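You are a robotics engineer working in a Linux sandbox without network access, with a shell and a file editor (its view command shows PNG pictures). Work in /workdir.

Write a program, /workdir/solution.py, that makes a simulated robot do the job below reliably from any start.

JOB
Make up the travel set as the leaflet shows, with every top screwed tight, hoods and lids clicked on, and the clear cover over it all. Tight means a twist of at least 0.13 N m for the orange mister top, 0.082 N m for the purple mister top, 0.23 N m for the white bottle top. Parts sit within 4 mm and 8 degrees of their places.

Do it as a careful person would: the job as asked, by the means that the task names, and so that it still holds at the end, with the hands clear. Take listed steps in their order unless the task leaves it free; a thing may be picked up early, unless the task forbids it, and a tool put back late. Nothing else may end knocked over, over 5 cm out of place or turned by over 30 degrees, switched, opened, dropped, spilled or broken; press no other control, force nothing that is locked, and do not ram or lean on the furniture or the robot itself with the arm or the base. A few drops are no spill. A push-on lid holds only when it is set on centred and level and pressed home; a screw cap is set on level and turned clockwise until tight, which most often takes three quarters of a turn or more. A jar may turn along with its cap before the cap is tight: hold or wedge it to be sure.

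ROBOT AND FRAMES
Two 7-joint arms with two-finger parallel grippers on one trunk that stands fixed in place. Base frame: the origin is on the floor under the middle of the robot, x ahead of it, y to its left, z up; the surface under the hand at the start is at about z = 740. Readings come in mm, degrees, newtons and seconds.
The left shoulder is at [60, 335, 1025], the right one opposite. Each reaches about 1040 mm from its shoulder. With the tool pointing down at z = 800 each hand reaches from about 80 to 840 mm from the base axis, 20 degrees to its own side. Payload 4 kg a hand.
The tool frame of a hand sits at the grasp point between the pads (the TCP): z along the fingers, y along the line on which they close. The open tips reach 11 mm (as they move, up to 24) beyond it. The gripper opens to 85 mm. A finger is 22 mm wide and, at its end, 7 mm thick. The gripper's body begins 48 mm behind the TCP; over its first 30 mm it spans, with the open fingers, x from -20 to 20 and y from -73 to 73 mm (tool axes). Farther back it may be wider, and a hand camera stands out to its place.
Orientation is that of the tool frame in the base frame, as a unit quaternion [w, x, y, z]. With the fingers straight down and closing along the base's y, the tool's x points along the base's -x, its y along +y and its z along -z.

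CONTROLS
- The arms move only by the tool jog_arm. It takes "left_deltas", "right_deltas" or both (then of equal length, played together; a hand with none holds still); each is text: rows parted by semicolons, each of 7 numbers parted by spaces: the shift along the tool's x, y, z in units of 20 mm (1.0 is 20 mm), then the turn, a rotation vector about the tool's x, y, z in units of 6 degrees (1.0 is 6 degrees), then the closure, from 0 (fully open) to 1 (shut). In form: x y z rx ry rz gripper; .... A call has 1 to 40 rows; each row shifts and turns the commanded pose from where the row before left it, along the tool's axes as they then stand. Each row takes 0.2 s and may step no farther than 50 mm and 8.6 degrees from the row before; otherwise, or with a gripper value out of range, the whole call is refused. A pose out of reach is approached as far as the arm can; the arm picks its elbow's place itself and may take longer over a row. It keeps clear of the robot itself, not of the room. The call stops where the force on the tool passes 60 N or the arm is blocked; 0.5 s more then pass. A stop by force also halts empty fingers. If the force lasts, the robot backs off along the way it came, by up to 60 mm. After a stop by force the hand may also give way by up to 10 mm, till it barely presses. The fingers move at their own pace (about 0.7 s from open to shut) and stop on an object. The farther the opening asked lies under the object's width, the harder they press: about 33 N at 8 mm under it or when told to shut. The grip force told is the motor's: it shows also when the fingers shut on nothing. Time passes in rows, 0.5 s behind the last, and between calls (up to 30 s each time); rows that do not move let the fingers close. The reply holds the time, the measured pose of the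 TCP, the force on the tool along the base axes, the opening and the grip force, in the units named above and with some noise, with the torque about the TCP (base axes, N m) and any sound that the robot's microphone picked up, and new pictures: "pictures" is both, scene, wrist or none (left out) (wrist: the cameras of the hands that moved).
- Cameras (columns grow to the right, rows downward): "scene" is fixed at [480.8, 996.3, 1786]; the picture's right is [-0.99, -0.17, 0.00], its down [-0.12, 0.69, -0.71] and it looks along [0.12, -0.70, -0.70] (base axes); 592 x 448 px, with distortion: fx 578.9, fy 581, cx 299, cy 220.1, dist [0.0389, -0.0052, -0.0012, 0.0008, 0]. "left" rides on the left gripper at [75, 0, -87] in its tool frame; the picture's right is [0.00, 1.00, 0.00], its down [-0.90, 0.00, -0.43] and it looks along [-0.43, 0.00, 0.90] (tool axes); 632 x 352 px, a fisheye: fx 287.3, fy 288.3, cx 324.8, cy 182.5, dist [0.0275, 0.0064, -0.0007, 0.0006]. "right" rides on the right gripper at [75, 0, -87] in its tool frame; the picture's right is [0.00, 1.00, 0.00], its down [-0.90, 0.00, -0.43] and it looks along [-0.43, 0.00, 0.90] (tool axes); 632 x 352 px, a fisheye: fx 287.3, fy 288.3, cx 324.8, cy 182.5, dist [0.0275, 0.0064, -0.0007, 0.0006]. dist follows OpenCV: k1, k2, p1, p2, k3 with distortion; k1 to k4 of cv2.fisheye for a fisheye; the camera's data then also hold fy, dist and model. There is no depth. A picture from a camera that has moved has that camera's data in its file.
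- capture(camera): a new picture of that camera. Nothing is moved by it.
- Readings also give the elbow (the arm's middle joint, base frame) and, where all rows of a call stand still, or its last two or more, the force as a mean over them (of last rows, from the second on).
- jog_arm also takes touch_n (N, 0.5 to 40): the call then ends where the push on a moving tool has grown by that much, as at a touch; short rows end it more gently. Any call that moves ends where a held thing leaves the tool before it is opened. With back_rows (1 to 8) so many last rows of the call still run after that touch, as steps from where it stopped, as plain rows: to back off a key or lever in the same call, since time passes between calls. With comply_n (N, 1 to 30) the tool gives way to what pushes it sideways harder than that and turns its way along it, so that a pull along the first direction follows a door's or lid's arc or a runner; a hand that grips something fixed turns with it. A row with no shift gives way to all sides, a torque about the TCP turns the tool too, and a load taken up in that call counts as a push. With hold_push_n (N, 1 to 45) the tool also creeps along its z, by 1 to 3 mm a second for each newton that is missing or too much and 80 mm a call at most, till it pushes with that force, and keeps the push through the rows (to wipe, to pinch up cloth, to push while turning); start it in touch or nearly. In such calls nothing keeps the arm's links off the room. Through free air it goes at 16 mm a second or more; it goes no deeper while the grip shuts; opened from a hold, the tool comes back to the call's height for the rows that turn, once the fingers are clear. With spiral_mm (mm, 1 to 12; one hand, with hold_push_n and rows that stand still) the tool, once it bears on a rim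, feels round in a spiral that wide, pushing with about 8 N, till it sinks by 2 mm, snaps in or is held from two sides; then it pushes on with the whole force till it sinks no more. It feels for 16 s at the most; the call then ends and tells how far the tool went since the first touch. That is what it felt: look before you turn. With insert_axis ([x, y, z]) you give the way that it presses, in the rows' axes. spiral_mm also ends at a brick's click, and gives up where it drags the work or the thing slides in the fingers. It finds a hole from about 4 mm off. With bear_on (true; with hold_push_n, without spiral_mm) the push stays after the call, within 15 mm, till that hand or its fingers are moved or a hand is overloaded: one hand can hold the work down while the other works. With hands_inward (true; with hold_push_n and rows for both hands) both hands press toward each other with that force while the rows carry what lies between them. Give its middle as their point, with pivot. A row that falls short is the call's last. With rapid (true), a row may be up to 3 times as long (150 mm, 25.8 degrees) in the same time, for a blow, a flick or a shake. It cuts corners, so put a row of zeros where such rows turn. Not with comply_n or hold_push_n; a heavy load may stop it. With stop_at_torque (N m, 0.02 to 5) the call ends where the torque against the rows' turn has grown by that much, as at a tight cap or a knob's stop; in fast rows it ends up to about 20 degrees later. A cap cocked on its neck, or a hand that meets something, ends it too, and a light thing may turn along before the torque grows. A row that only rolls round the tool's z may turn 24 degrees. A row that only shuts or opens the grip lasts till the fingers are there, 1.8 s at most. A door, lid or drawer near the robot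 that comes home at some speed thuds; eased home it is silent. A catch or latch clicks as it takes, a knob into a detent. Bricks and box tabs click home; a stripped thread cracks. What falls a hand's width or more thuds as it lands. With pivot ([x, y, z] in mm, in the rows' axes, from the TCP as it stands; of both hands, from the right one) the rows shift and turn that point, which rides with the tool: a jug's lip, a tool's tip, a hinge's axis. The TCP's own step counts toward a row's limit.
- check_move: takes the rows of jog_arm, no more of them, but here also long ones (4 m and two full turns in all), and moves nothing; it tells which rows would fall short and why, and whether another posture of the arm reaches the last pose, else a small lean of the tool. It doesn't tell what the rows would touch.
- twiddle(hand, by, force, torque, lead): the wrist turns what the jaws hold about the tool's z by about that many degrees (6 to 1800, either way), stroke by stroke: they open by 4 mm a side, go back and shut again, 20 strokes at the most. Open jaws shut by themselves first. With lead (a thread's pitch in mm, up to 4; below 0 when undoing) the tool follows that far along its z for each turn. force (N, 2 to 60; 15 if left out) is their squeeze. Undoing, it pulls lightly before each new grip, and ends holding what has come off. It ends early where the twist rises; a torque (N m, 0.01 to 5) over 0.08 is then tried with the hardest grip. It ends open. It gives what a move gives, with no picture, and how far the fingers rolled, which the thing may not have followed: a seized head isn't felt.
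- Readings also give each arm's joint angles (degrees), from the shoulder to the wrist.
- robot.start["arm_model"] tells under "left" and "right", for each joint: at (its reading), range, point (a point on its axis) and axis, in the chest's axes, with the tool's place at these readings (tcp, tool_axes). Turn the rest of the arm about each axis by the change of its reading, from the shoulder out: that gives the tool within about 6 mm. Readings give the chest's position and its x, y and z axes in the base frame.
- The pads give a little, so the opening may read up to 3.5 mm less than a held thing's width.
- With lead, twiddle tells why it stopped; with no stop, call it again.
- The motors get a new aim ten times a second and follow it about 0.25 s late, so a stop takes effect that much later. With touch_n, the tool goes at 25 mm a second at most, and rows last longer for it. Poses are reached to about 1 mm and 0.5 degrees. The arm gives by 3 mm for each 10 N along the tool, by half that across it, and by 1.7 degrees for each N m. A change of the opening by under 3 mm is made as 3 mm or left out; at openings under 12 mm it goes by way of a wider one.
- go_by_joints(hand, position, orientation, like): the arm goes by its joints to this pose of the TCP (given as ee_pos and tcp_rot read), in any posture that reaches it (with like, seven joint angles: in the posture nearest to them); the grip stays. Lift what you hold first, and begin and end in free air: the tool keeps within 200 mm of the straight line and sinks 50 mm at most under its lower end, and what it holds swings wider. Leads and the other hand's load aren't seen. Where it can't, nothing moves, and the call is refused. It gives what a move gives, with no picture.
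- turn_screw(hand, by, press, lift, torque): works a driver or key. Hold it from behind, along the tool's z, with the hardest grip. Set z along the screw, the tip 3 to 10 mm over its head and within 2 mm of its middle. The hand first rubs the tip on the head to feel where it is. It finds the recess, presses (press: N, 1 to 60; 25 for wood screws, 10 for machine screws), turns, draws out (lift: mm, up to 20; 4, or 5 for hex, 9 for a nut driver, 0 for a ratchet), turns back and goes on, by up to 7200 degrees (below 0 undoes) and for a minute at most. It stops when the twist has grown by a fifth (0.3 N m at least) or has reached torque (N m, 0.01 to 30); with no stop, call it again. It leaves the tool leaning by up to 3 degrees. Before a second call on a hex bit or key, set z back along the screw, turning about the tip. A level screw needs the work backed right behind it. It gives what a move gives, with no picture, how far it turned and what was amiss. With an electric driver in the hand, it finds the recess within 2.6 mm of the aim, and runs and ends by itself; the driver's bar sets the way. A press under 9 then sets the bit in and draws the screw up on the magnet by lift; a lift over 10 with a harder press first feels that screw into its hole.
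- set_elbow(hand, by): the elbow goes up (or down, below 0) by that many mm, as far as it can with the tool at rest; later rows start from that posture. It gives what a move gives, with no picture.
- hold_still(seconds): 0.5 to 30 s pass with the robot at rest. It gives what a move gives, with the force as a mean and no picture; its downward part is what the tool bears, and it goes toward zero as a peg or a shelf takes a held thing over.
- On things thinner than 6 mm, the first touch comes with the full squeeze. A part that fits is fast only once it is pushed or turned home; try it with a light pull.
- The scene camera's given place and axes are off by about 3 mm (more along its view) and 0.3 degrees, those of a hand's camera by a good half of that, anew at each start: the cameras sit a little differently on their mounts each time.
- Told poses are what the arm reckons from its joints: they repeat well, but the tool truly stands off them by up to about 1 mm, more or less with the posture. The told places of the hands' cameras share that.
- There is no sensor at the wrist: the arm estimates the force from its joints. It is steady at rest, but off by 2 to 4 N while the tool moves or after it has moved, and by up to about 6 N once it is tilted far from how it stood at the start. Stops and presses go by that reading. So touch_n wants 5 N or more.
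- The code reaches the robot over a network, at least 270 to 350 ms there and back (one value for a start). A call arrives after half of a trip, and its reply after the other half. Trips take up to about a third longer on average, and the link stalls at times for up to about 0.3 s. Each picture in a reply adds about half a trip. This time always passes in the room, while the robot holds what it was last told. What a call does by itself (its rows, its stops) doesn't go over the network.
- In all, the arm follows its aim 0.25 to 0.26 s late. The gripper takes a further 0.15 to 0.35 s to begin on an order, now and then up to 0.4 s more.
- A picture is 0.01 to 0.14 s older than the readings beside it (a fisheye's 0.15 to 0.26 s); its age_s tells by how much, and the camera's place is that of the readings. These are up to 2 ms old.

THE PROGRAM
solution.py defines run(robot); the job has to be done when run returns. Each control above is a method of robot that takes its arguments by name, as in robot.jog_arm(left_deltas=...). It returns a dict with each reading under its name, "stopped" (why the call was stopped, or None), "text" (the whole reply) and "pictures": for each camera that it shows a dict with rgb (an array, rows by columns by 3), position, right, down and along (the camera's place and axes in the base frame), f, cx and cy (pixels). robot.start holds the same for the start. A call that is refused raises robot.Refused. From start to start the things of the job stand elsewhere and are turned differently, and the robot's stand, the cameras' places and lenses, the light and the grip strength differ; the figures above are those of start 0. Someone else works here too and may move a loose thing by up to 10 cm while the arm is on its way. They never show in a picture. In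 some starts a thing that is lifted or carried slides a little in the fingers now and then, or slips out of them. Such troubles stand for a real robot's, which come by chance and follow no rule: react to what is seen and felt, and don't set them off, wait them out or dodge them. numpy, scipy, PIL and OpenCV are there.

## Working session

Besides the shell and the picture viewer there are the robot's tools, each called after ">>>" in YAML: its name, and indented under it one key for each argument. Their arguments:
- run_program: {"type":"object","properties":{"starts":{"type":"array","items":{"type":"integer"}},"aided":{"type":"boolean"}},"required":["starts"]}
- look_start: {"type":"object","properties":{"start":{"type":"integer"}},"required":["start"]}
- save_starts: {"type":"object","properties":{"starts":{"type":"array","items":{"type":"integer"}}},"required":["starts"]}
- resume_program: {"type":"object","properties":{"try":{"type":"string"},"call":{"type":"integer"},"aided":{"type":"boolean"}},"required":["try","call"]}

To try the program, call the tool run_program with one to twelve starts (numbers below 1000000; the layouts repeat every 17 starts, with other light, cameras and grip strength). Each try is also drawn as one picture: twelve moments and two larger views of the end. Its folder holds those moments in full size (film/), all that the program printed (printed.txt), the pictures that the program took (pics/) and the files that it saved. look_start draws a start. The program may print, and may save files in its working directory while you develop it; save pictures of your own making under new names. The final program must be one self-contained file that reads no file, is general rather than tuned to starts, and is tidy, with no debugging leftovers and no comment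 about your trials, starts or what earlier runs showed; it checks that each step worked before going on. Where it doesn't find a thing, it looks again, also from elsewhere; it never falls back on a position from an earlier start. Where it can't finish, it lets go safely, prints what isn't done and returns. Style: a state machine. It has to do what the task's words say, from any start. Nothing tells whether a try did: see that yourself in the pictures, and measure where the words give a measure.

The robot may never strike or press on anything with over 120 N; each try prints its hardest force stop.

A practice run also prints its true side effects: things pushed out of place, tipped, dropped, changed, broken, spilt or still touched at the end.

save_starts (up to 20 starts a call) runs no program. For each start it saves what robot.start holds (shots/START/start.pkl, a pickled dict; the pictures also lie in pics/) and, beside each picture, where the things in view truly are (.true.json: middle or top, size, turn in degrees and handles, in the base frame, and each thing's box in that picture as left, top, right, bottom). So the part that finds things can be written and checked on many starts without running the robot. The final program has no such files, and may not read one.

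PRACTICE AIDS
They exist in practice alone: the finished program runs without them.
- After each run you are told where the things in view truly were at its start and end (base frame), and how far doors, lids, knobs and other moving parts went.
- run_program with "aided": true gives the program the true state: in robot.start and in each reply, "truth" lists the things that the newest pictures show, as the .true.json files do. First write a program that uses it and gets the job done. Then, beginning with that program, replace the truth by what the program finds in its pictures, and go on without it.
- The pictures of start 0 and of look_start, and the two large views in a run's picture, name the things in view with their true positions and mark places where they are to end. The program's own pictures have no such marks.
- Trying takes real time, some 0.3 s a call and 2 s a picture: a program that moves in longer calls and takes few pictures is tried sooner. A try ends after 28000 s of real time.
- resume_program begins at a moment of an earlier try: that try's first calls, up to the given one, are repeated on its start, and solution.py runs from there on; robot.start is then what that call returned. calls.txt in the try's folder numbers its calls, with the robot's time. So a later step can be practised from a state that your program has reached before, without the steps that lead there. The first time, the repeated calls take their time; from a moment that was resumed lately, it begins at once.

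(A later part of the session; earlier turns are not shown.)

```bash
cd /workdir; cat dev/src/a_head.py dev/src/b_things.py dev/src/c_view.py
```

```text
"""Makes up the travel set: bottles, tops, hoods, pots, lids and tools go into the case, the cover over them.

Lengths are in mm, angles in degrees, forces in N. A hand's attitude is given by its heading (where the
fingers point, seen from above) and its lean from the vertical. A part keeps the lean at which it was
picked, so that it stays upright.
"""
import copy
import functools
import math
from dataclasses import dataclass

import cv2
import numpy as np
from scipy.spatial import cKDTree
from scipy.spatial.transform import Rotation

TABLE = 740.0
UP = np.array([0.0, 0.0, 1.0])
HANDS = ('left', 'right')
TRAVEL_HEIGHT = 950.0


class Trouble(Exception):
    """A step did not go as it should."""


# ---------------------------------------------------------------------------------------------- geometry

def turn(angle):
    c, s = math.cos(math.radians(angle)), math.sin(math.radians(angle))
    return np.array([[c, -s, 0.0], [s, c, 0.0], [0.0, 0.0, 1.0]])


def attitude(heading, lean):
    """Tool axes, with the camera on the upper, far side of the fingers."""
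    c, s = math.cos(math.radians(lean)), math.sin(math.radians(lean))
    return turn(heading) @ np.array([[c, 0.0, s], [0.0, -1.0, 0.0], [s, 0.0, -c]])


def wrap(angle, period=360.0):
    return (angle + period / 2) % period - period / 2


def point(xy, z):
    return np.array([xy[0], xy[1], z], float)


def apart(a, b):
    return math.hypot(a[0] - b[0], a[1] - b[1])


def circle(radius, height, count=48):
    """Points of a level circle round the z axis, and the tangents at them."""
    a = np.linspace(0, 2 * np.pi, count, endpoint=False)
    c, s = np.cos(a), np.sin(a)
    return np.stack([radius * c, radius * s, np.full(count, float(height))], 1), np.stack([-s, c, 0 * a], 1)


def line(a, b, pitch=3.0):
    """Points along a straight edge, short of its ends, and the tangents at them."""
    a, b = np.array(a, float), np.array(b, float)
    length = np.linalg.norm(b - a)
    t = np.linspace(1.2, length - 1.2, max(2, int(length / pitch)))[:, None] / length
    return a + t * (b - a), np.tile((b - a) / length, (len(t), 1))


def joined(edges):
    return np.vstack([e[0] for e in edges]), np.vstack([e[1] for e in edges])


def rectangle(length, width, height, pitch=3.0):
    corners = [(u * length / 2, v * width / 2, height) for u, v in ((-1, -1), (1, -1), (1, 1), (-1, 1))]
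    return joined([line(corners[i - 1], corners[i], pitch) for i in range(4)])


# ----------------------------------------------------------------------------------------------- gripper

def finger_links(opening):
    """The links of one finger: outline in the tool's (y, z) plane and half width along x."""
    y = opening / 2
    tip = math.sqrt(57.5 ** 2 - (y - 5.7) ** 2) - 33
    swing = math.radians(40) - math.asin((y - 5.7) / 57.5)
    elbow = np.array([30.6 + 31.8 * math.cos(swing - 0.13), -83.5 + 31.8 * math.sin(swing - 0.13)])
    knuckle = np.array([y + 25.5, tip - 51])
    inner = np.array([y + 7.5, tip - 44.5])
    return [
        ([(y, tip), (y + 7.3, tip), (y + 7.3, tip - 38), (y, tip - 38)], 11.0),
        ([(y + 7, tip - 17), (y + 12, tip - 22), (y + 15, tip - 36), (y + 7, tip - 38)], 9.0),
        ([(y + 2, tip - 38), (y + 14, tip - 36), knuckle + (3, 5.5), knuckle + (6, 0), knuckle + (0, -6),
          inner + (-4, -6)], 13.5),
        ([knuckle + (0, 6), knuckle + (6, 2), elbow + (6, 0), elbow + (-6, 0), knuckle + (-6, 0)], 10.0),
        ([inner + (0, 6), inner + (6, 2), (19, -79), (7, -77), inner + (-6, 2)], 19.5),
        ([elbow + (6, 0), (37, -90), (25, -83), elbow + (-4, 5)], 10.0)]


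def finger_corners(opening):
    """Corner points, in the tool frame, of each link of both fingers."""
    return [np.array([(x, side * y, z) for y, z in outline for x in (-half, half)])
            for outline, half in finger_links(opening) for side in (-1, 1)]


def prism(outline, half, pitch=6.0):
    """Points (a, b, c) on a prism: its outline is given in (a, b), and c runs from -half to half."""
    outline = np.array(outline, float)
    rim = np.vstack([np.linspace(a, b, math.ceil(apart(a, b) / pitch), endpoint=False)
                     for a, b in zip(outline, np.roll(outline, -1, 0))])
    return np.vstack([np.column_stack([rim, np.full(len(rim), c)]) for c in np.linspace(-half, half, 2 + int(half / 6))])


@functools.cache
def hand_points(opening):
    """Points, in the tool frame, all over the fingers, the body, the wrist and the camera."""
    palm = ([(-22, -48), (22, -48), (38, -78), (38, -96), (-38, -96), (-38, -78)], 19.0)
    fittings = (([(-55, -78), (-30, -78), (-30, -118), (-55, -118)], 18.0),
                ([(62, -95), (91, -80), (101, -100), (72, -114), (38, -124), (38, -112)], 14.0),
                ([(38, -136), (84, -136), (84, -160), (38, -160)], 46.0))
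    parts = [prism(*link)[:, (2, 0, 1)] * (1, side, 1) for link in finger_links(opening) for side in (-1, 1)]
    parts += [prism(*palm)[:, (2, 0, 1)]] + [prism(*fitting)[:, (0, 2, 1)] for fitting in fittings]
    parts += [circle(38 if z > -190 else 48, z, 24)[0] for z in range(-96, -330, -14)]
    return np.vstack(parts)

# ------------------------------------------------------------------------------------------------ things

# Log red/green and blue/green against the table, the spread of these, and the range of log brightness.
COLOURS = {
    'green': ((-0.50, -0.16), 0.09, -2.2, 0.4), 'yellow': ((0.13, -0.60), 0.09, -2.0, 0.5),
    'pink': ((0.42, 0.32), 0.09, -2.4, 0.3), 'orange': ((0.46, -0.43), 0.09, -1.5, 0.1),
    'purple': ((0.26, 0.71), 0.11, -1.7, 0.1), 'red': ((0.84, -0.03), 0.13, -2.0, -0.2),
    'teal': ((-0.61, 0.14), 0.10, -1.4, 0.4), 'white': ((-0.055, 0.12), 0.045, -1.0, 0.8),
    'clear': ((0.0, 0.02), 0.06, -0.7, 0.8), 'black': ((-0.07, 0.18), 0.13, -3.0, -1.0),
    'wood': ((0.21, -0.22), 0.08, -1.3, 0.1), 'plate': ((-0.18, 0.22), 0.05, -0.7, 0.5),
    'navy': ((-0.29, 0.36), 0.08, -1.6, -0.3)}


@dataclass(frozen=True)
class Kind:
    """An upright, round thing. Heights count from its foot."""
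    name: str
    colour: str
    profile: tuple
    rings: tuple
    foot: float = TABLE

    @property
    def height(self):
        return self.profile[-1][1]

    @property
    def radius(self):
        return max(r for r, _ in self.profile)

    def radius_at(self, height):
        radii, heights = zip(*self.profile)
        return np.interp(height, heights, radii)

    def steps(self):
        """A few cylinders (radius, height) that hold the thing."""
        if self is FUNNEL:
            return [(self.radius_at(h), h + 8) for h in (3, 11, 19, 27)] + [(5.7, self.height)]
        return sorted({r: h for r, h in self.profile}.items())


def squeeze_bottle(colour):
    return Kind(colour + ' bottle', colour, ((18, 0), (18, 63), (10, 70), (10, 86)), ((7, 86), (17.7, 64)))


def mister_top(colour):
    return Kind(colour + ' mister top', colour, ((12, 0), (12, 16), (8.5, 17), (8.5, 22), (7, 23), (7, 38)),
                ((6.8, 37), (12.1, 16)), 818.0)


def hood(colour):
    return Kind(colour + ' hood', colour, ((11, 0), (11, 24)), ((10.8, 24),))


MISTER = Kind('mister bottle', 'clear', ((16.5, 0), (16.5, 68), (9.5, 75), (9.5, 90)),
              ((9.2, 90), (16.3, 68), (16.3, 35), (15.5, 1)))
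GREEN, YELLOW, PINK = (squeeze_bottle(colour) for colour in ('green', 'yellow', 'pink'))
ORANGE_TOP, PURPLE_TOP = mister_top('orange'), mister_top('purple')
ORANGE_HOOD, PURPLE_HOOD = hood('orange'), hood('purple')
CAP = Kind('white bottle top', 'white', ((13.5, 0), (13.5, 22)), ((13.15, 21.3),))
POT = Kind('cream pot', 'white', ((21.3, 0), (21.3, 21), (19.5, 22), (19.5, 30)), ((16.25, 30), (19.5, 30)))
LID = Kind('pot lid', 'teal', ((22.5, 0), (22.5, 11)), ((22.4, 10.6),))
FUNNEL = Kind('funnel', 'red', ((23, 0), (23, 3), (5.7, 35), (4.8, 54)), ((23.1, 2), (3, 54.5)))
DROPPER = Kind('dropper', 'black', ((3.7, 0), (3.7, 50), (7, 56), (7, 78), (5, 81), (2, 85)), ((7.1, 78),), 746.0)
SPATULA = Kind('spatula', 'red', ((3.7, 0), (3.7, 47), (8, 48), (8, 78)), (), 746.0)


@dataclass(frozen=True)
class Fixture:
    """A box-like thing. Its blocks and its marks, of the telling colour, are (from u, to u, width, top z)."""
    name: str
    colour: str
    blocks: tuple
    marks: tuple
    foot: float = TABLE

    @property
    def height(self):
        return max(top for *_, top in self.blocks) - TABLE


CASE = Fixture('case', 'plate', ((-156, 156, 136, 770),), ((-151, 151, 126, 770),))
RACK = Fixture('rack', 'wood', ((-112, -3, 40, 818), (-112, 112, 48, 768)),
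               ((-110, 110, 38, 766), (-112, 112, 48, 744)))
COVER = Fixture('cover', 'navy', ((-155, 155, 134, 853), (-30, 30, 15, 872)),
                ((-30, 30, 15, 870), (-30, 30, 15, 860)))

PLATE = 770.0
# The case's wells: place along and across it, radius, and height of the floor.
WELLS = ((-120, 31, 16.7, 748), (-60, 31, 16.7, 748), (0, 31, 18.15, 748), (60, 31, 18.15, 748),
         (120, 31, 18.15, 748), (-112, -31, 21.8, 758), (-46, -31, 21.8, 758), (22, -31, 23.3, 758),
         (80, -31, 3.95, 748), (125, -31, 3.95, 748))
RACK_HOLES = {PURPLE_TOP: -85, ORANGE_TOP: -30, SPATULA: 35, DROPPER: 85}
# In the order in which they are searched for, the plainest first.
LOOSE = {GREEN: 1, YELLOW: 1, PINK: 1, FUNNEL: 1, LID: 2, POT: 2, PURPLE_HOOD: 1, ORANGE_HOOD: 1, CAP: 3, MISTER: 2}


@functools.cache
def edges_of(kind):
    """The edges by which a part is measured, as points and tangents."""
    if kind is COVER:
        return joined([rectangle(305.5, 128.8, 0, 4), rectangle(59, 15.2, kind.height, 1.5)])
    edges = [circle(r, h) for r, h in kind.rings]
    if kind is SPATULA:
        edges.append(rectangle(16, 3, kind.height, 1.0))
    if kind in (DROPPER, SPATULA):
        edges.append(circle(3.8, 3))
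    return joined(edges)


@dataclass(eq=False)
class Thing:
    kind: object
    xy: np.ndarray
    foot: float = TABLE
    yaw: float = 0.0
    axis: tuple = (0.0, 0.0, 1.0)

    @property
    def top(self):
        return self.centre(self.kind.height)

    def centre(self, height=0.0):
        return point(self.xy, self.foot) + height * np.array(self.axis)

    def at(self, u, v=0.0):
        return self.xy + turn(self.yaw)[:2, :2] @ (u, v)

    def hulls(self):
        """Sets of points whose convex hulls cover the thing."""
        if isinstance(self.kind, Fixture):
            return [np.array([point(self.at(u, v), z) for u in np.linspace(a, b, 7) for v in (-w / 2, w / 2)
                              for z in (self.foot, self.foot + top - TABLE)]) for a, b, w, top in self.kind.blocks]
        rims = [circle(r, 0, 12)[0] + self.centre(h) for r, h in self.kind.profile]
        return [np.vstack(pair) for pair in zip(rims, rims[1:])]

    def distance(self, points):
        """How far each of some points is from the thing."""
        if isinstance(self.kind, Fixture):
            local = (points[..., :2] - self.xy) @ turn(self.yaw)[:2, :2]
            gaps = [np.stack([np.abs(local[..., 0] - (a + b) / 2) - (b - a) / 2, np.abs(local[..., 1]) - w / 2,
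                              points[..., 2] - top - self.foot + TABLE], -1) for a, b, w, top in self.kind.blocks]
        else:
            out = np.linalg.norm(points[..., :2] - self.xy, axis=-1)
            gaps = [np.stack([out - r, points[..., 2] - self.foot - h], -1) for r, h in self.kind.steps()]
        return np.min([np.linalg.norm(np.maximum(g, 0), axis=-1) + np.minimum(g.max(-1), 0) for g in gaps], 0)


# ------------------------------------------------------------------------------------------------ seeing

class View:
    """A picture of a hand's camera, with the place that it was taken from."""

    def __init__(self, picture, tcp, tool, opening, offset=(0, 0, 0), white=None):
        self.picture, self.tcp, self.tool, self.opening = picture, tcp, tool, opening
        self.origin = np.asarray(picture['position'], float) + tool @ offset
        self.axes = np.array([picture['right'], picture['down'], picture['along']], float)
        self.focal = np.array([picture['f'], picture.get('fy', picture['f'])], float)
        self.centre = np.array([picture['cx'], picture['cy']], float) - 0.5
        self.lens = np.asarray(picture['dist'], float)
        self.rgb = cv2.GaussianBlur(picture['rgb'].astype(np.float32), (0, 0), 0.7)
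        self.log = np.log(self.rgb + 6)
        self.framed = self._frame_mask()
        self.free = self.framed * (1 - self._finger_mask())
        self.table = self._table_colour(white)

    def project(self, points):
        local = (np.asarray(points) - self.origin) @ self.axes.T
        across = np.hypot(local[..., 0], local[..., 1]) + 1e-9
        angle = np.minimum(np.arctan2(across, local[..., 2]), 1.5)
        scale = angle * (1 + angle ** 2 * np.polyval(self.lens[::-1], angle ** 2)) / across
        return local[..., :2] * scale[..., None] * self.focal + self.centre

    @staticmethod
    def sample(image, pixels):
        grid = np.asarray(pixels, np.float32)
        grid = grid if grid.ndim == 3 else grid.reshape(1, -1, 2)
        values = cv2.remap(image, grid[..., 0], grid[..., 1], cv2.INTER_LINEAR)
        return values.reshape(np.shape(pixels)[:-1] + image.shape[2:])

    def _frame_mask(self):
        rows, columns = np.indices(self.rgb.shape[:2])
        mask = (np.hypot(columns - self.centre[0], rows - self.centre[1]) < 1.08 * self.focal[0]).astype(np.float32)
        mask[:2] = mask[-2:] = mask[:, :2] = mask[:, -2:] = 0
        return mask

    def _finger_mask(self):
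        mask = np.zeros(self.rgb.shape[:2], np.uint8)
        for corners in finger_corners(self.opening):
            between = (corners[:, None] + corners[None]).reshape(-1, 3) / 2
            pixels = self.project(self.tcp + between @ self.tool.T)
            cv2.fillConvexPoly(mask, cv2.convexHull(np.round(pixels).astype(np.int32)), 1)
        return cv2.dilate(mask, np.ones((7, 7), np.uint8)).astype(np.float32)

    def covered_by(self, things, margin=2):
        mask = np.zeros(self.rgb.shape[:2], np.uint8)
        for hull in (hull for thing in things for hull in thing.hulls()):
            cv2.fillConvexPoly(mask, cv2.convexHull(np.round(self.project(hull)).astype(np.int32)), 1)
        return cv2.dilate(mask, np.ones((2 * margin + 1,) * 2, np.uint8)).astype(np.float32)

    def without(self, things, margin=2):
        """The same view, blind where some things stand."""
        view = copy.copy(self)
        view.free = self.free * (1 - self.covered_by(things, margin))
        return view

    def _table_colour(self, white):
        """Log colour of the bare table top, against which all other colours are judged."""
        x, y = np.meshgrid(np.arange(505, 900, 6.0), np.arange(-460, 560, 6.0))
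        pixels = self.project(np.stack([x, y, np.full_like(x, TABLE)], -1))
        colours = self.sample(self.log, pixels)[self.sample(self.free, pixels) > 0.99]
        if len(colours) < 50:
            return np.full(3, 5.0) if white is None else white
        tint = chroma(colours)
        usual = np.median(tint, 0) if white is None else chroma(white)
        for _ in range(3):
            distance = np.linalg.norm(tint - usual, axis=1)
            bare = distance <= max(0.06, np.percentile(distance, 5))
            usual = np.median(tint[bare], 0)
        return np.median(colours[bare], 0)

    def likeness(self, colour):
        """For each pixel, from 0 to 1, how well it matches a colour."""
        tint, spread, darkest, brightest = COLOURS[colour]
        relative = self.log - self.table.astype(np.float32)
        error = chroma(relative) - np.float32(tint)
        length = np.linalg.norm(tint)
        if length > 0.3:
            along = np.float32(tint) / length
            error = error - 0.5 * (error @ along)[..., None] * along
        light = relative[..., 1]
        beyond = np.maximum(0, np.maximum(darkest - light, light - brightest))
        match = np.exp(-0.5 * ((error ** 2).sum(-1) / spread ** 2 + (beyond / 0.15) ** 2))
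        if colour == 'clear':
            glints = self.detail()[..., 1] ** 2
            match = match * 1.6 * glints / (glints + 0.015 ** 2 + 4 * np.median(glints[self.free > 0]))
        return match.astype(np.float32)

    def detail(self):
        """The fine structure of the picture without its soft shadows: all that there is to see of clear plastic."""
        grey = self.log.mean(2)
        around = cv2.GaussianBlur(grey * self.free, (0, 0), 2.5) / (cv2.GaussianBlur(self.free, (0, 0), 2.5) + 1e-4)
        return np.dstack([cv2.GaussianBlur((grey - around) * self.free, (0, 0), 0.6)] * 3)

    def edges(self, points, tangents, reach, mask=None):
        """Offsets (pixels, along the normals) of the picture's edges from a model's, and how clear they are."""
        pixels = self.project(points)
        along = self.project(points + 0.2 * tangents) - pixels
        along /= np.linalg.norm(along, axis=1, keepdims=True) + 1e-9
        normals = along[:, ::-1] * (1, -1)
        steps = np.arange(-reach - 1, reach + 1.01, 0.5)
        probe = pixels[:, None] + steps[None, :, None] * normals[:, None]
        profile = sum(self.sample(self.rgb, probe + k * along[:, None]) for k in (-1, 0, 1)) / 3
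        slope = np.linalg.norm(profile[:, 2:] - profile[:, :-2], axis=2)
        steps = steps[1:-1]
        inner = slope[:, 1:-1]
        peaks = inner * ((inner >= slope[:, :-2]) & (inner >= slope[:, 2:]))
        best = np.argmax(peaks * np.exp(-0.5 * (steps[1:-1] / reach) ** 2), axis=1)
        row = np.arange(len(points))
        before, peak, after = (slope[row, best + k] for k in (0, 1, 2))
        offsets = steps[best + 1] + 0.25 * np.clip((before - after) / (before - 2 * peak + after - 1e-6), -1, 1)
        contrast = peaks[row, best] / (0.04 * profile.mean((1, 2)) + 2.5)
        seen = self.sample(self.free if mask is None else mask, pixels) > 0.99
        return pixels, normals, offsets, seen * contrast ** 2 / (1 + contrast ** 2), seen


def chroma(log_colour):
    return log_colour[..., ::2] - log_colour[..., 1:2]


def fit_edges(views, model, guess, freedom, reaches=(4, 3, 2, 1.5), unmasked=False):
    """Adjusts a model's parameters till its edges lie on those of the pictures.

    model(parameters, view) gives points, their tangents and which of them the view can see. freedom is how far
    each parameter may be expected to lie from the guess. Returns the parameters and the share of the visible
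    model that an edge was found for.
    """
    guess, freedom = np.array(guess, float), np.array(freedom, float)
    values, support = guess.copy(), 0.0
    for reach in reaches:
        slopes, offsets, weights, visible = [], [], [], 0
        for view in views:
            points, tangents, shown = model(values, view)
            pixels, normals, offset, weight, seen = view.edges(points, tangents, reach, view.framed if unmasked else None)
            moved = [view.project(model(values + step, view)[0]) for step in 0.05 * np.eye(len(values))]
            slopes.append(np.stack([((m - pixels) * normals).sum(1) / 0.05 for m in moved], 1))
            offsets.append(offset)
            weights.append(weight * shown)
            visible += (seen * shown).sum()
        slopes, offsets, weights = np.vstack(slopes), np.concatenate(offsets), np.concatenate(weights)
        change = np.zeros(len(values))
        for tolerance in np.geomspace(reach, 0.5, 6):
            trust = weights / (1 + ((offsets - slopes @ change) / tolerance) ** 2) ** 2
            change = np.linalg.solve(slopes.T @ (slopes * trust[:, None]) + np.diag(freedom ** -2),
                                     slopes.T @ (trust * offsets) + (guess - values) / freedom ** 2)
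        values = values + change
        support = (weights * (np.abs(offsets - slopes @ change) < 1.0)).sum() / (visible + 4)
    return values, support


def camera_offset(views):
    """How far, in the tool's axes, a camera sits from its told place; judged by the open finger tips."""
    points, tangents = joined([line(a, b, 0.8) for s in (-1, 1) for a, b in (
        ((10.65, s * 42.6, 7.6), (10.65, s * 49.3, 7.6)), ((7, s * 42.6, 10.75), (-7, s * 42.6, 10.75)),
        ((10.65, s * 49.3, 6), (10.65, s * 49.3, -4)), ((-10.9, s * 42.6, 4), (-10.9, s * 42.6, -15)))])

    def model(offset, view):
        return view.tcp + (points - offset) @ view.tool.T, tangents @ view.tool.T, 1.0

    offset, support = fit_edges(views, model, (0, 0, 0), (2, 2, 3), (8, 5, 3, 2), unmasked=True)
    return offset if support > 0.3 else np.zeros(3)
```

```bash
cd /workdir; cat dev/src/d_find.py dev/src/e_arm.py
```

```text
class Chart:
    """A grid over part of the table, onto which pictures are laid out at a chosen height."""

    def __init__(self, low, high, pitch):
        self.pitch = pitch
        self.x, self.y = np.meshgrid(np.arange(low[0], high[0], pitch), np.arange(low[1], high[1], pitch))

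    @classmethod
    def around(cls, xy, reach, pitch):
        return cls(np.subtract(xy[:2], reach), np.add(xy[:2], reach), pitch)

    def pixels(self, view, z):
        return view.project(np.stack([self.x, self.y, np.full_like(self.x, z)], -1))

    def offsets(self, reach):
        steps = np.arange(-math.ceil(reach / self.pitch), math.ceil(reach / self.pitch) + 1) * self.pitch
        return np.meshgrid(steps, steps)

    @staticmethod
    def average(values, free, kernel):
        """Mean of the visible values under a kernel at each place, and the share of the kernel that is visible."""
        kernel = (kernel / kernel.sum()).astype(np.float32)
        seen = cv2.filter2D(free, -1, kernel, borderType=cv2.BORDER_CONSTANT)
        return cv2.filter2D(values * free, -1, kernel, borderType=cv2.BORDER_CONSTANT) / (seen + 0.05), seen

    def disc(self, view, likeness, radius, z):
        pixels = self.pixels(view, z)
        return self.average(view.sample(likeness, pixels), view.sample(view.free, pixels),
                            np.hypot(*self.offsets(radius)) <= max(radius, self.pitch))

    def ring(self, view, picture, radius, z):
        """How well the edges round each place follow a circle (-1 to 1), and the share of it that is visible."""
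        pixels = self.pixels(view, z)
        image, free = view.sample(picture, pixels), view.sample(view.free, pixels)
        gx, gy = (cv2.Sobel(image, -1, a, 1 - a, scale=0.125 / self.pitch) for a in (1, 0))
        energy = (gx * gx + gy * gy).sum(2) + 0.04 ** 2
        dx, dy = self.offsets(radius + 2 * self.pitch)
        band = np.exp(-0.5 * ((np.hypot(dx, dy) - radius) / (0.6 * self.pitch)) ** 2)
        band, angle = (band / band.sum()).astype(np.float32), 2 * np.arctan2(dy, dx).astype(np.float32)
        fit = (cv2.filter2D((gx * gx - gy * gy).sum(2) / energy * free, -1, band * np.cos(angle))
               + cv2.filter2D(2 * (gx * gy).sum(2) / energy * free, -1, band * np.sin(angle)))
        seen = cv2.filter2D(free, -1, band, borderType=cv2.BORDER_CONSTANT)
        return fit / (seen + 0.05), seen

    def weight(self, view, z):
        """Views from close above count most."""
        drop = max(view.origin[2] - z, 1.0)
        return (drop ** 2 / (drop ** 2 + (self.x - view.origin[0]) ** 2 + (self.y - view.origin[1]) ** 2)) ** 2

    def peaks(self, score, count, spacing):
        score, found = score.copy(), []
        for _ in range(count):
            index = np.unravel_index(np.argmax(score), score.shape)
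            found.append((np.array([self.x[index], self.y[index]]), float(score[index])))
            score[np.hypot(self.x - self.x[index], self.y - self.y[index]) < spacing] = -1
        return found


def evidence(views, chart, kind, foot):
    """For each place of a chart, how much the views speak for such a thing standing there (0 to 1)."""
    total, weights = np.zeros_like(chart.x), 0.0
    levels = np.array((0.7, 0.8, 0.9) if kind in (DROPPER, SPATULA) else (0.15, 0.45, 0.7)) * kind.height
    for view in views:
        weight = chart.weight(view, foot + kind.height)
        if weight.max() < 0.1:
            continue
        likeness = view.likeness(kind.colour)
        discs = [chart.disc(view, likeness, (0.3 if kind is SPATULA else 0.85) * kind.radius_at(h), foot + h)
                 for h in levels]
        picture = 3 * view.detail() if kind is MISTER else view.log
        rings = [chart.ring(view, picture, r, foot + h) for r, h in kind.rings]
        colour = np.mean([value for value, _ in discs], 0)
        shape = np.maximum(0, np.mean([value for value, _ in rings], 0)) if rings else colour
        weight = weight * np.mean([seen for _, seen in discs + rings], 0) ** 3
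        total = total + weight * np.sqrt(np.maximum(0, colour * shape))
        weights = weights + weight
    return (total / (weights + 0.1)) ** 2


def find_fixture(views, chart, kind):
    """The likeliest place of a box-like thing, and how well it fits there (0 to 1)."""
    layers = []
    for *_, z in kind.marks:
        total, weights = 0.0, 0.0
        for view in views:
            pixels = chart.pixels(view, z)
            weight = chart.weight(view, z) * view.sample(view.free, pixels)
            total, weights = total + weight * view.sample(view.likeness(kind.colour), pixels), weights + weight
        layers.append((total / (weights + 0.01)).astype(np.float32))
    dx, dy = chart.offsets(max(math.hypot(max(-a, b), w / 2) for a, b, w, _ in kind.marks) + 12)
    best = (-1.0, None, None)
    for yaw in np.arange(-90, 90, 3.0):
        u, v = np.tensordot(turn(-yaw)[:2, :2], (dx, dy), 1)
        score = 0.0
        for layer, (a, b, w, _) in zip(layers, kind.marks):
            out = np.maximum(np.abs(u - (a + b) / 2) - (b - a) / 2, np.abs(v) - w / 2)
            inside = np.clip(0.5 - out / chart.pitch, 0, 1)
            border = np.clip(0.5 - (out - 10) / chart.pitch, 0, 1) - inside
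            kernel = inside / inside.sum() - 0.7 * border / border.sum()
            score = score + cv2.filter2D(layer, -1, kernel.astype(np.float32), borderType=cv2.BORDER_CONSTANT)
        (xy, value), = chart.peaks(score / len(layers), 1, 1)
        best = max(best, (value, xy, yaw), key=lambda entry: entry[0])
    return Thing(kind, best[1], TABLE, best[2]), best[0]


def fit_case(views, case, reaches=(9, 6, 4, 2.5, 1.5)):
    """Refines the place of the case by its plate and its wells. Returns it with the support."""
    rims = [circle(r, PLATE, int(12 + 1.5 * r)) for _, _, r, _ in WELLS]
    points, tangents = joined([rectangle(302, 126, PLATE, 5)]
                              + [(p + (*well[:2], 0), t) for (p, t), well in zip(rims, WELLS)])

    def model(values, _):
        axes = turn(values[2])
        return points @ axes.T + point(values, values[3]), tangents @ axes.T, 1.0

    values, support = fit_edges(views, model, (*case.xy, case.yaw, 0.0), (8, 8, 4, 1), reaches)
    return Thing(CASE, values[:2], TABLE, values[2]), support


def fit_part(view, part, freedom, reaches=(3, 2, 1.5), heading=0.0, pivot=0.0):
    """Refines the place of a part by its edges. Returns it with the support.

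    freedom is how far it may be expected to shift and to turn, about the point at the height of the pivot,
    along and about three axes: that of the heading, that across it and the vertical.
    """
    kind, frame = part.kind, turn(heading)
    points, tangents = edges_of(kind)
    outward = np.cross(tangents, UP)
    levels = np.arange(0.0, kind.height + 0.1, 1.0)
    tilted = Rotation.from_rotvec(np.cross(UP, part.axis)).as_matrix()

    def placement(values):
        axes = (Rotation.from_rotvec(frame @ (*values[3:5], 0), degrees=True).as_matrix()
                @ tilted @ turn(part.yaw + values[5]))
        return part.centre(pivot) + frame @ values[:3] - pivot * axes[:, 2], axes

    def model(values, _):
        foot, axes = placement(values)
        shown = 1.0
        if kind not in (COVER, MISTER):
            eye = (view.origin - foot) @ axes
            rise = (levels - points[:, 2:]) / (eye[2] - points[:, 2:])
            passing = np.linalg.norm(points[:, None, :2] + rise[..., None] * (eye - points)[:, None, :2], axis=2)
            shown = ~((levels > points[:, 2:] + 2.5) & (passing < kind.radius_at(levels) + 0.2)).any(1)
            shown &= (kind not in RACK_HOLES) | (foot[2] + points[:, 2] > PLATE)
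        return (points + values[6] * outward) @ axes.T + foot, tangents @ axes.T, shown

    spin = freedom[5] if kind in (COVER, SPATULA) else 0.01
    values, support = fit_edges([view], model, np.zeros(7), (*freedom[:5], spin, 0.3), reaches)
    foot, axes = placement(values)
    return Thing(kind, foot[:2], foot[2], part.yaw + values[5], tuple(axes[:, 2])), support


class Table:
    """What is known of the things on the table."""

    WHOLE = Chart((480, -500), (960, 620), 3)
    FRONT = Chart((490, -480), (860, 440), 2)

    def __init__(self):
        self.case = self.rack = None
        self.loose, self.placed, self.refuted = [], [], []

    def things(self, without=None):
        things = [self.case, self.rack] + self.loose + [thing for _, thing in self.placed]
        return [thing for thing in things if thing is not None and thing is not without]

    def in_well(self, well):
        return [thing for at, thing in self.placed if at == well]

    def well(self, well):
        return self.case.xy if well is None else self.case.at(*WELLS[well][:2])

    def move_case(self, case):
        self.case = case
        for well, thing in self.placed:
            thing.xy, thing.axis = self.well(well), tuple(UP)

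    def find_case(self, views, chart):
        rough, _ = find_fixture(views, chart, CASE)
        near = sorted(views, key=lambda view: apart(view.origin, rough.xy))[:4]
        yaws = [self.case.yaw + wrap(rough.yaw - self.case.yaw, 180)] if self.case else [rough.yaw, rough.yaw - 180]
        case, support = max((fit_case(near, Thing(CASE, rough.xy, TABLE, yaw)) for yaw in yaws), key=lambda fit: fit[1])
        if support < 0.3:
            raise Trouble('the case is not to be seen')
        self.move_case(case)

    def refine_case(self, view):
        """Brings the place of the case up to date from a close view."""
        clear = view.without([thing for _, thing in self.placed], 1)
        case, support = fit_case([clear], self.case)
        if support < 0.5:
            self.find_case([view], Chart.around(self.case.xy, 290, 3))
            case, support = fit_case([view.without([thing for _, thing in self.placed], 1)], self.case)
        if support < 0.4:
            raise Trouble('the case is not to be seen')
        self.move_case(case)

    def confirm_case(self, view):
        case, support = fit_case([view.without([thing for _, thing in self.placed], 1)], self.case, (2.5, 1.5))
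        if support < 0.45 or apart(case.xy, self.case.xy) > 4:
            raise Trouble('the case is not where it was seen')

    def read(self, views, wanted):
        """Finds the case, the rack and the parts that are still wanted (a list of kinds)."""
        self.find_case(views, self.WHOLE)
        self.loose = []
        views = [view.without(self.things(self.rack)) for view in views]
        self._find_rack(views, [kind for kind in RACK_HOLES if kind in wanted])
        cover, score = find_fixture(views, self.WHOLE, COVER)
        views = [view.without([self.rack] + self.loose) for view in views]
        if score > 0.15:
            self.loose.append(cover)
        for kind in LOOSE:
            if kind is MISTER and score > 0.15:
                views = [view.without([cover]) for view in views]
            found = self._find_loose(views, kind, wanted.count(kind)) if kind in wanted else []
            self.loose += found
            views = [view.without(found) for view in views]

    def _find_rack(self, views, contents):
        rack, _ = find_fixture(views, self.WHOLE, RACK)
        if self.rack:
            yaws = [self.rack.yaw + wrap(rack.yaw - self.rack.yaw, 180)]
        else:
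            yaws = [rack.yaw, rack.yaw - 180]
        options = []
        for turned in (Thing(RACK, rack.xy, TABLE, yaw) for yaw in yaws):
            charts = [Chart.around(turned.at(RACK_HOLES[kind]), 14, 1) for kind in contents]
            peaks = [chart.peaks(evidence(views, chart, kind, kind.foot), 1, 1)[0] for chart, kind in zip(charts, contents)]
            found = [Thing(kind, xy, kind.foot, turned.yaw) for kind, (xy, score) in zip(contents, peaks) if score > 0.05]
            options.append((sum(score for _, score in peaks), turned, found))
        _, self.rack, found = max(options, key=lambda option: option[0])
        self.loose += found

    def _find_loose(self, views, kind, count):
        chart = self.FRONT
        score = evidence(views, chart, kind, TABLE)
        ground = np.stack([chart.x, chart.y, np.full_like(chart.x, TABLE + 1)], -1)
        for thing in self.things():
            score[thing.distance(ground) < kind.radius - 5] = 0
        for other, xy in self.refuted:
            score[np.hypot(chart.x - xy[0], chart.y - xy[1]) < 15] *= 0.3 if other is kind else 1
        return [Thing(kind, xy) for xy, value in chart.peaks(score, count, 2 * kind.radius - 2) if value > 0.04]

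    def disturbed(self, view):
        """Whether a loose thing near the hand stands elsewhere than it did."""
        for thing in self.loose:
            if thing.kind is not COVER and apart(thing.xy, view.origin) < 200:
                chart = Chart.around(thing.xy, 135, 2.5)
                score = evidence([view.without(self.things(thing))], chart, thing.kind, thing.foot)
                away = np.hypot(chart.x - thing.xy[0], chart.y - thing.xy[1])
                if score[away < 112].max() > max(0.1, 3 * score[away < 9].max()):
                    return True
        return False

    def locate(self, view, part):
        """Measures the place of a standing part in a close view."""
        if part.kind is COVER:
            rough, score = find_fixture([view], Chart.around(part.xy, 70, 1.5), COVER)
            rough.yaw = part.yaw + wrap(rough.yaw - part.yaw, 180)
        else:
            chart = Chart.around(part.xy, 20 + part.kind.radius, 1)
            score = evidence([view], chart, part.kind, part.foot)
            score = score * (np.hypot(chart.x - part.xy[0], chart.y - part.xy[1]) < 16)
            crest, score = score >= 0.6 * score.max(), score.max()
            rough = Thing(part.kind, np.array([chart.x[crest].mean(), chart.y[crest].mean()]), part.foot, part.yaw)
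        found, support = fit_part(view, rough, (3, 3, 0.3, 0.1, 0.1, 5), (5, 3, 2, 1.5))
        if score < 0.05 or support < 0.25:
            self.refuted.append((part.kind, part.xy))
            raise Trouble('the %s is not where it was seen' % part.kind.name)
        part.xy, part.yaw = found.xy, found.yaw


# ------------------------------------------------------------------------------------------------ moving

GRIP_DEPTH = 12.0
SHOULDERS = {'left': np.array([60.0, 335.0, 1025.0]), 'right': np.array([60.0, -335.0, 1025.0])}
REACH, FULL_REACH = 712.0, 724.0


def bearing(side, xy):
    return math.degrees(math.atan2(xy[1] - SHOULDERS[side][1], xy[0] - SHOULDERS[side][0]))


@dataclass(frozen=True, eq=False)
class Pose:
    """Where the point between the finger tips is, and the hand's attitude."""
    grip: np.ndarray
    heading: float
    lean: float

    @classmethod
    def of(cls, tcp, axes):
        _, y, z = axes.T
        heading = math.degrees(math.atan2(y[0], -y[1]))
        return cls(tcp + GRIP_DEPTH * z, heading, math.degrees(math.atan2(z @ turn(heading)[:, 0], -z[2])))

    @property
    def axes(self):
        return attitude(self.heading, self.lean)

    @property
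    def tcp(self):
        return self.grip - GRIP_DEPTH * self.axes[:, 2]

    @property
    def ahead(self):
        return turn(self.heading)[:, 0]

    def shifted(self, shift):
        return Pose(self.grip + shift, self.heading, self.lean)

    def over(self, xy):
        return Pose(point(xy, self.grip[2]), self.heading, self.lean)

    def at_height(self, z):
        return Pose(point(self.grip, z), self.heading, self.lean)

    def toward(self, other, share):
        return Pose(self.grip + share * (other.grip - self.grip),
                    self.heading + share * wrap(other.heading - self.heading),
                    self.lean + share * (other.lean - self.lean))

    def arm_line(self, side):
        """From a shoulder to the wrist."""
        return self.tcp - 309.5 * self.axes[:, 2] - SHOULDERS[side]

    def stretch(self, side):
        return np.linalg.norm(self.arm_line(side))

    def within_reach(self, side):
        """The same pose, drawn toward the shoulder as far as need be."""
        x, y, z = self.arm_line(side)
        share = min(1.0, math.sqrt(REACH ** 2 - z ** 2) / math.hypot(x, y))
        return self.shifted((share - 1) * np.array([x, y, 0.0]))


PARKED = {'left': Pose(np.array([400.0, 450.0, 1040.0]), 20, 10),
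          'right': Pose(np.array([400.0, -450.0, 1040.0]), -20, 10)}


class Arm:
    """One arm with its gripper and camera. It keeps track of the pose that it was last told."""

    def __init__(self, robot, side, reading):
        self.robot, self.side, self.reading = robot, side, reading
        self.width = min(85.0, self.opening)
        self.told_tcp, self.told_axes = self.tcp, self.axes
        self.parked, self.sounds = False, []
        self.camera_offset, self.white = np.zeros(3), None

    def read(self, name):
        return np.array(self.reading['%s_%s' % (self.side, name)], float)

    @property
    def tcp(self):
        return self.read('ee_pos')

    @property
    def axes(self):
        return Rotation.from_quat(np.roll(self.read('tcp_rot'), -1)).as_matrix()

    @property
    def pose(self):
        return Pose.of(self.tcp, self.axes)

    @property
    def told(self):
        return Pose.of(self.told_tcp, self.told_axes)

    @property
    def opening(self):
        return float(self.read('opening'))

    @property
    def push(self):
        return self.read('wrist_force')[2]

    @property
    def holding(self):
        return self.opening > self.width + 1.8

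    def heard(self, *sounds):
        return any(sound in text for text in self.sounds for sound in sounds)

    def resync(self, share=1.0):
        """Takes the measured pose for the told one, so that the next move makes up for the difference."""
        error = Rotation.from_matrix(self.axes @ self.told_axes.T).as_rotvec()
        self.told_tcp = self.told_tcp + share * (self.tcp - self.told_tcp)
        self.told_axes = Rotation.from_rotvec(share * error).as_matrix() @ self.told_axes

    def _note(self, reply):
        self.reading.clear()
        self.reading.update(reply)
        self.sounds += [text for text in reply['text'].splitlines() if text.startswith('heard')]

    def move(self, *stages, pace=35.0, swing=7.5, rest=0, **options):
        """Goes through stages, each a pose or an opening. Returns whether a touch, if allowed for, ended the move."""
        self.parked = False
        rows = []
        for stage in stages:
            if isinstance(stage, Pose):
                start = self.told
                angle = math.hypot(wrap(stage.heading - start.heading), stage.lean - start.lean)
                count = max(1, math.ceil(max(np.linalg.norm(stage.grip - start.grip) / pace, angle / swing)))
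                rows += [self._row(start.toward(stage, (i + 1) / count)) for i in range(count)]
            else:
                self.width = min(85.0, max(0.0, stage))
                rows.append(self._row())
        rows += [self._row()] * rest
        for first in range(0, len(rows), 40):
            self._note(self.robot.jog_arm(**{self.side + '_deltas': '; '.join(rows[first:first + 40])}, **options))
            stopped = self.reading['stopped']
            if stopped or 'out of reach' in self.reading['text']:
                self.resync()
                if stopped and options.keys() & {'touch_n', 'spiral_mm'} and 'held thing left' not in stopped:
                    return True
                raise Trouble('the %s arm stopped: %s' % (self.side, stopped or 'out of reach'))
        return False

    def _row(self, pose=None):
        row = np.zeros(6)
        if pose is not None:
            row[:3] = self.told_axes.T @ (pose.tcp - self.told_tcp) / 20
            row[3:] = Rotation.from_matrix(self.told_axes.T @ pose.axes).as_rotvec(degrees=True) / 6
            self.told_tcp, self.told_axes = pose.tcp, pose.axes
        return ' '.join('%.5f' % value for value in (*row, 1 - self.width / 85))

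    def line_up(self, pose, tolerance, spot=(0.0, 0.0, GRIP_DEPTH)):
        """Comes down to a pose again and again, till a spot (tool frame) is where it should be, seen from above."""
        for _ in range(6):
            self.move(pose.shifted(8 * UP), pose, pace=8)
            if apart(self.tcp + self.axes @ spot, pose.tcp + pose.axes @ spot) < tolerance:
                return
            self.resync(0.75)

    def rise(self, height=TRAVEL_HEIGHT):
        """Goes straight up out of the work, and on to a height at which nothing is in the way."""
        self.resync()
        if self.told.grip[2] < height - 5:
            heights = np.arange(self.told.grip[2], height, 30)[1:]
            self.move(*(self.told.at_height(z).within_reach(self.side) for z in (*heights, height)))

    def travel(self, pose):
        """A long move of the empty hand through free air, into a posture that suits the work."""
        self.rise()
        self.parked = False
        pose = pose.within_reach(self.side)
        first_joint = (1 if self.side == 'right' else -1) * bearing(self.side, pose.grip) - 35
        self._note(self.robot.go_by_joints(
            hand=self.side, position=pose.tcp.tolist(), like=[first_joint, 40, -60, 100, 70, 45, -60],
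            orientation=np.roll(Rotation.from_matrix(pose.axes).as_quat(), 1).tolist()))
        self.resync()
        if self.reading['stopped']:
            raise Trouble('the %s arm stopped: %s' % (self.side, self.reading['stopped']))

    def park(self):
        if not self.parked:
            self.travel(PARKED[self.side])
            self.parked = True

    def look(self, *stages):
        """Takes a picture, at rest at the end of a move."""
        self.move(*stages, rest=2, pictures='wrist')
        pictures = self.reading.get('pictures') or {}
        if self.side not in pictures:
            pictures = self.robot.capture(camera=self.side)['pictures']
        return View(pictures[self.side], self.tcp, self.axes, self.opening, self.camera_offset, self.white)

    def calibrate(self, views):
        """Learns the camera's true place and its colour cast from some views, and gives them back corrected."""
        self.camera_offset, self.white = camera_offset(views), np.median([view.table for view in views], 0)
        return [View(view.picture, view.tcp, view.tool, view.opening, self.camera_offset, self.white) for view in views]


class Load:
    """A part as it sits in a hand, in the tool's frame."""

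    def __init__(self, part, tcp, axes):
        self.kind = part.kind
        self.foot, self.axis = axes.T @ (part.centre() - tcp), axes.T @ part.axis
        self.yaw = part.yaw - Pose.of(tcp, axes).heading

    def at(self, tcp, axes):
        foot = tcp + axes @ self.foot
        return Thing(self.kind, foot[:2], foot[2], self.yaw + Pose.of(tcp, axes).heading, tuple(axes @ self.axis))

    def pose(self, xy, foot, heading):
        """The hand's pose that holds the part upright at a place."""
        lean = math.degrees(math.atan2(self.axis[0], -self.axis[2]))
        return Pose(point(xy, foot) - attitude(heading, lean) @ (self.foot - (0, 0, GRIP_DEPTH)), heading, lean)

    def underside(self, tail):
        """Points (tool frame) of the part's underside, and of what hangs from it."""
        if self.kind is COVER:
            points = np.vstack([rectangle(310, width, 0, 12)[0] for width in range(14, 135, 24)]) @ turn(self.yaw).T
        else:
            points = np.vstack([circle(self.kind.radius * share, 0, 12)[0] for share in (0.4, 1)] + [circle(3, -tail, 4)[0]])
        pose = self.pose((0, 0), 0, 0)
        return (points - pose.tcp) @ pose.axes
```

```bash
cd /workdir; cat dev/src/f_plan.py
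```

```text
# ---------------------------------------------------------------------------------------------- planning

@dataclass(frozen=True)
class Grasp:
    """How a kind of thing is held: height of the grip over its foot, its width there, and the hand's leans."""
    height: float
    width: float
    leans: tuple = (37, 30, 44, 23, 14, 5)
    squeeze: float = 9.0
    tail: float = 0.0

    @property
    def wide(self):
        return self.width + 13

    @property
    def loose(self):
        return self.width + 7


GRASPS = {MISTER: Grasp(60, 33), CAP: Grasp(19, 27), POT: Grasp(28.5, 42.6, (25, 32, 18, 8)),
          LID: Grasp(17, 45, (25, 32, 39, 15, 5)), FUNNEL: Grasp(52, 11, (25, 32, 18, 8)),
          DROPPER: Grasp(70, 14, (18, 24, 30)), SPATULA: Grasp(68, 16, (18, 24, 30)),
          COVER: Grasp(131, 15.5, (50, 44, 56), 12),
          **dict.fromkeys((GREEN, YELLOW, PINK), Grasp(55, 36)),
          **dict.fromkeys((ORANGE_TOP, PURPLE_TOP), Grasp(17.5, 24, tail=68)),
          **dict.fromkeys((ORANGE_HOOD, PURPLE_HOOD), Grasp(19, 22, squeeze=5))}
# The hand that holds a bottle in its well does so with the very tips, this far short of the bottle's axis.
HOLD_BACK = 4.0


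@dataclass(frozen=True)
class Step:
    """A part and its well. Heights of its foot: on the rim, set in, and fastened by a twist (N m) or a click."""
    kind: object
    well: int
    rim: float
    seat: float
    home: float = None
    twist: float = None

    def __str__(self):
        return self.kind.name + ('' if self.well is None else ' at well %d' % (self.well + 1))


STEPS = (*(Step(kind, well, PLATE, 748) for well, kind in enumerate((MISTER, MISTER, GREEN, YELLOW, PINK))),
         Step(ORANGE_TOP, 0, 838, 828, 824.5, 0.13), Step(PURPLE_TOP, 1, 838, 828, 824.5, 0.082),
         Step(ORANGE_HOOD, 0, 862.5, 843, 842), Step(PURPLE_HOOD, 1, 862.5, 843, 842),
         *(Step(CAP, well, 834, 825, 821, 0.23) for well in (2, 3, 4)),
         *(Step(POT, well, PLATE, 758) for well in (5, 6)), *(Step(LID, well, 788, 782, 779) for well in (5, 6)),
         Step(FUNNEL, 7, PLATE, 758), Step(DROPPER, 8, PLATE, 748), Step(SPATULA, 9, PLATE, 748),
         Step(COVER, None, PLATE, 761))


def hand_at(pose, opening):
    return pose.tcp + hand_points(round(opening)) @ pose.axes.T


def clearance(points, things, floor=TABLE):
    """The least distance of some points from the table and the things on it."""
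    points = points[points[:, 2] < 900]
    gaps = [25.0, points[:, 2].min(initial=900) - floor]
    for thing in things:
        near = points[np.abs(points[:, :2] - thing.xy).max(1) < (175 if isinstance(thing.kind, Fixture) else 50)]
        gaps.append(thing.distance(near).min(initial=25))
    return min(gaps)


def around(xy, things):
    """The things other than the part that stands at a place."""
    return [thing for thing in things if apart(thing.xy, xy) > 8 or thing.kind in (CASE, RACK)]


def rate(side, pose, opening, things, rise):
    """How good a pose is to work in. It is less than 0 if the hand doesn't fit or can't rise from there."""
    spare = min(REACH - pose.stretch(side), FULL_REACH - pose.shifted(rise * UP).stretch(side))
    if spare < 0:
        return spare
    points = hand_at(pose, opening)
    least = clearance(points, things) - 1
    if least < 0:
        return least
    beside = [thing for thing in things if thing.distance(point(pose.grip, TABLE)) > 0]
    aside = wrap(pose.heading - bearing(side, pose.grip))
    return min(clearance(points, beside, 0), 12) + 4 * min(spare / 120, 1) + 3 * math.cos(math.radians(aside)) ** 3


def best_pose(side, thing, lean, opening, things):
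    """The best pose of a hand on a standing thing, with its rating."""
    grasp = GRASPS[thing.kind]
    grip = point(thing.xy, thing.foot + grasp.height)
    headings = bearing(side, grip) + np.arange(-72, 73, 8)
    if thing.kind in (SPATULA, COVER):
        square = thing.yaw + (90 if thing.kind is SPATULA else 0)
        headings = [bearing(side, grip) + wrap(square - bearing(side, grip), 180)]
    rise = (1005 - grip[2]) if thing.kind is COVER else 60 + 0.6 * grasp.tail
    others = around(thing.xy, things)
    poses = [Pose(grip, heading, lean) for heading in headings]
    return max(((rate(side, pose, opening, others, rise), pose) for pose in poses), key=lambda entry: entry[0])


def plan_transfer(part, goal, things):
    """Chooses the hand, and its poses for taking a part and for leaving it as the goal stands. None if there is none."""
    grasp, plans = GRASPS[part.kind], []
    things = [thing for thing in things if thing is not part]
    for side in HANDS:
        for rank, lean in enumerate(grasp.leans):
            first, take = best_pose(side, part, lean, grasp.wide, things)
            second, leave = best_pose(side, goal, lean, grasp.loose, things) if first >= 0 else (-1, None)
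            if second >= 0:
                plans.append((min(first, second) + 0.3 * max(first, second) - 1.5 * rank, side, take, leave))
    return max(plans, key=lambda plan: plan[0])[1:] if plans else None


def free_spots(part, things):
    """The part, imagined at the roomiest free places of the table's front, the best first."""
    spots = []
    for x in range(545, 680, 15):
        for y in range(-300, 301, 30):
            for yaw in ((0, -45, -90) if part.kind is COVER else (part.yaw,)):
                spot = Thing(part.kind, np.array([x, y], float), TABLE, yaw)
                outline = np.vstack(spot.hulls())
                room = min([outline[:, 0].min() - 490] + [thing.distance(outline).min() for thing in things
                                                          if thing is not part])
                if room > 12:
                    spots.append((min(room, 50) - 0.03 * apart(spot.xy, part.xy), spot))
    return [spot for _, spot in sorted(spots, key=lambda entry: -entry[0])]


def clear_height(start, end, opening, things, load=None, margin=10):
    """The lowest height, from that of the end on, at which the hand and its load (tool frame) get from start to end."""
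    shares = np.linspace(0, 1, 2 + int(apart(start.grip, end.grip) / 15 + abs(wrap(end.heading - start.heading)) / 8))
    height = end.grip[2]
    for pose in (start.toward(end, share) for share in shares):
        while height < 1020:
            level = pose.at_height(height)
            points = [hand_at(level, opening)] + ([] if load is None else [level.tcp + load @ level.axes.T])
            if clearance(np.vstack(points), things) >= margin:
                break
            height += 3
    return height


def plan_screwing(top, case, things):
    """Chooses the hand that turns a top and the ends of its stroke, and the other hand's pose on the bottle."""
    grasp, plans = GRASPS[top.kind], []
    others = around(top.xy, things)
    across = wrap(case.yaw + 90, 180)
    for side, away in (('left', 1), ('right', -1)):
        holds = [Pose(point(top.xy, 795), across + away * angle, 70) for angle in range(20, -11, -5)]
        holds = [pose.shifted(-HOLD_BACK * pose.ahead) for pose in holds]
        hold = next((pose for pose in holds if clearance(hand_at(pose, 45), others) > 4), None)
        if hold is None:
            continue
        other_hand = cKDTree(hand_at(hold, 36))
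        for lean in (40, 46, 52, 58):
            stroke = []
            for heading in np.sort(hold.heading - away * np.arange(68, 121, 2.5))[::-1]:
                pose = Pose(point(top.xy, top.foot + grasp.height), heading, lean)
                points = hand_at(pose.shifted(-4 * UP), grasp.loose)
                fits = (pose.shifted(20 * UP).stretch(side) < REACH and clearance(points, others) > 4
                        and other_hand.query(points, distance_upper_bound=20)[0].min() > 8)
                stroke = stroke + [pose] if fits else []
                if len(stroke) > 4:
                    plans.append((len(stroke) - 0.1 * lean, side, stroke[0], stroke[-1], hold))
    if not plans:
        raise Trouble('the hands have no room to screw on the ' + top.kind.name)
    return max(plans, key=lambda plan: plan[0])[1:]
```

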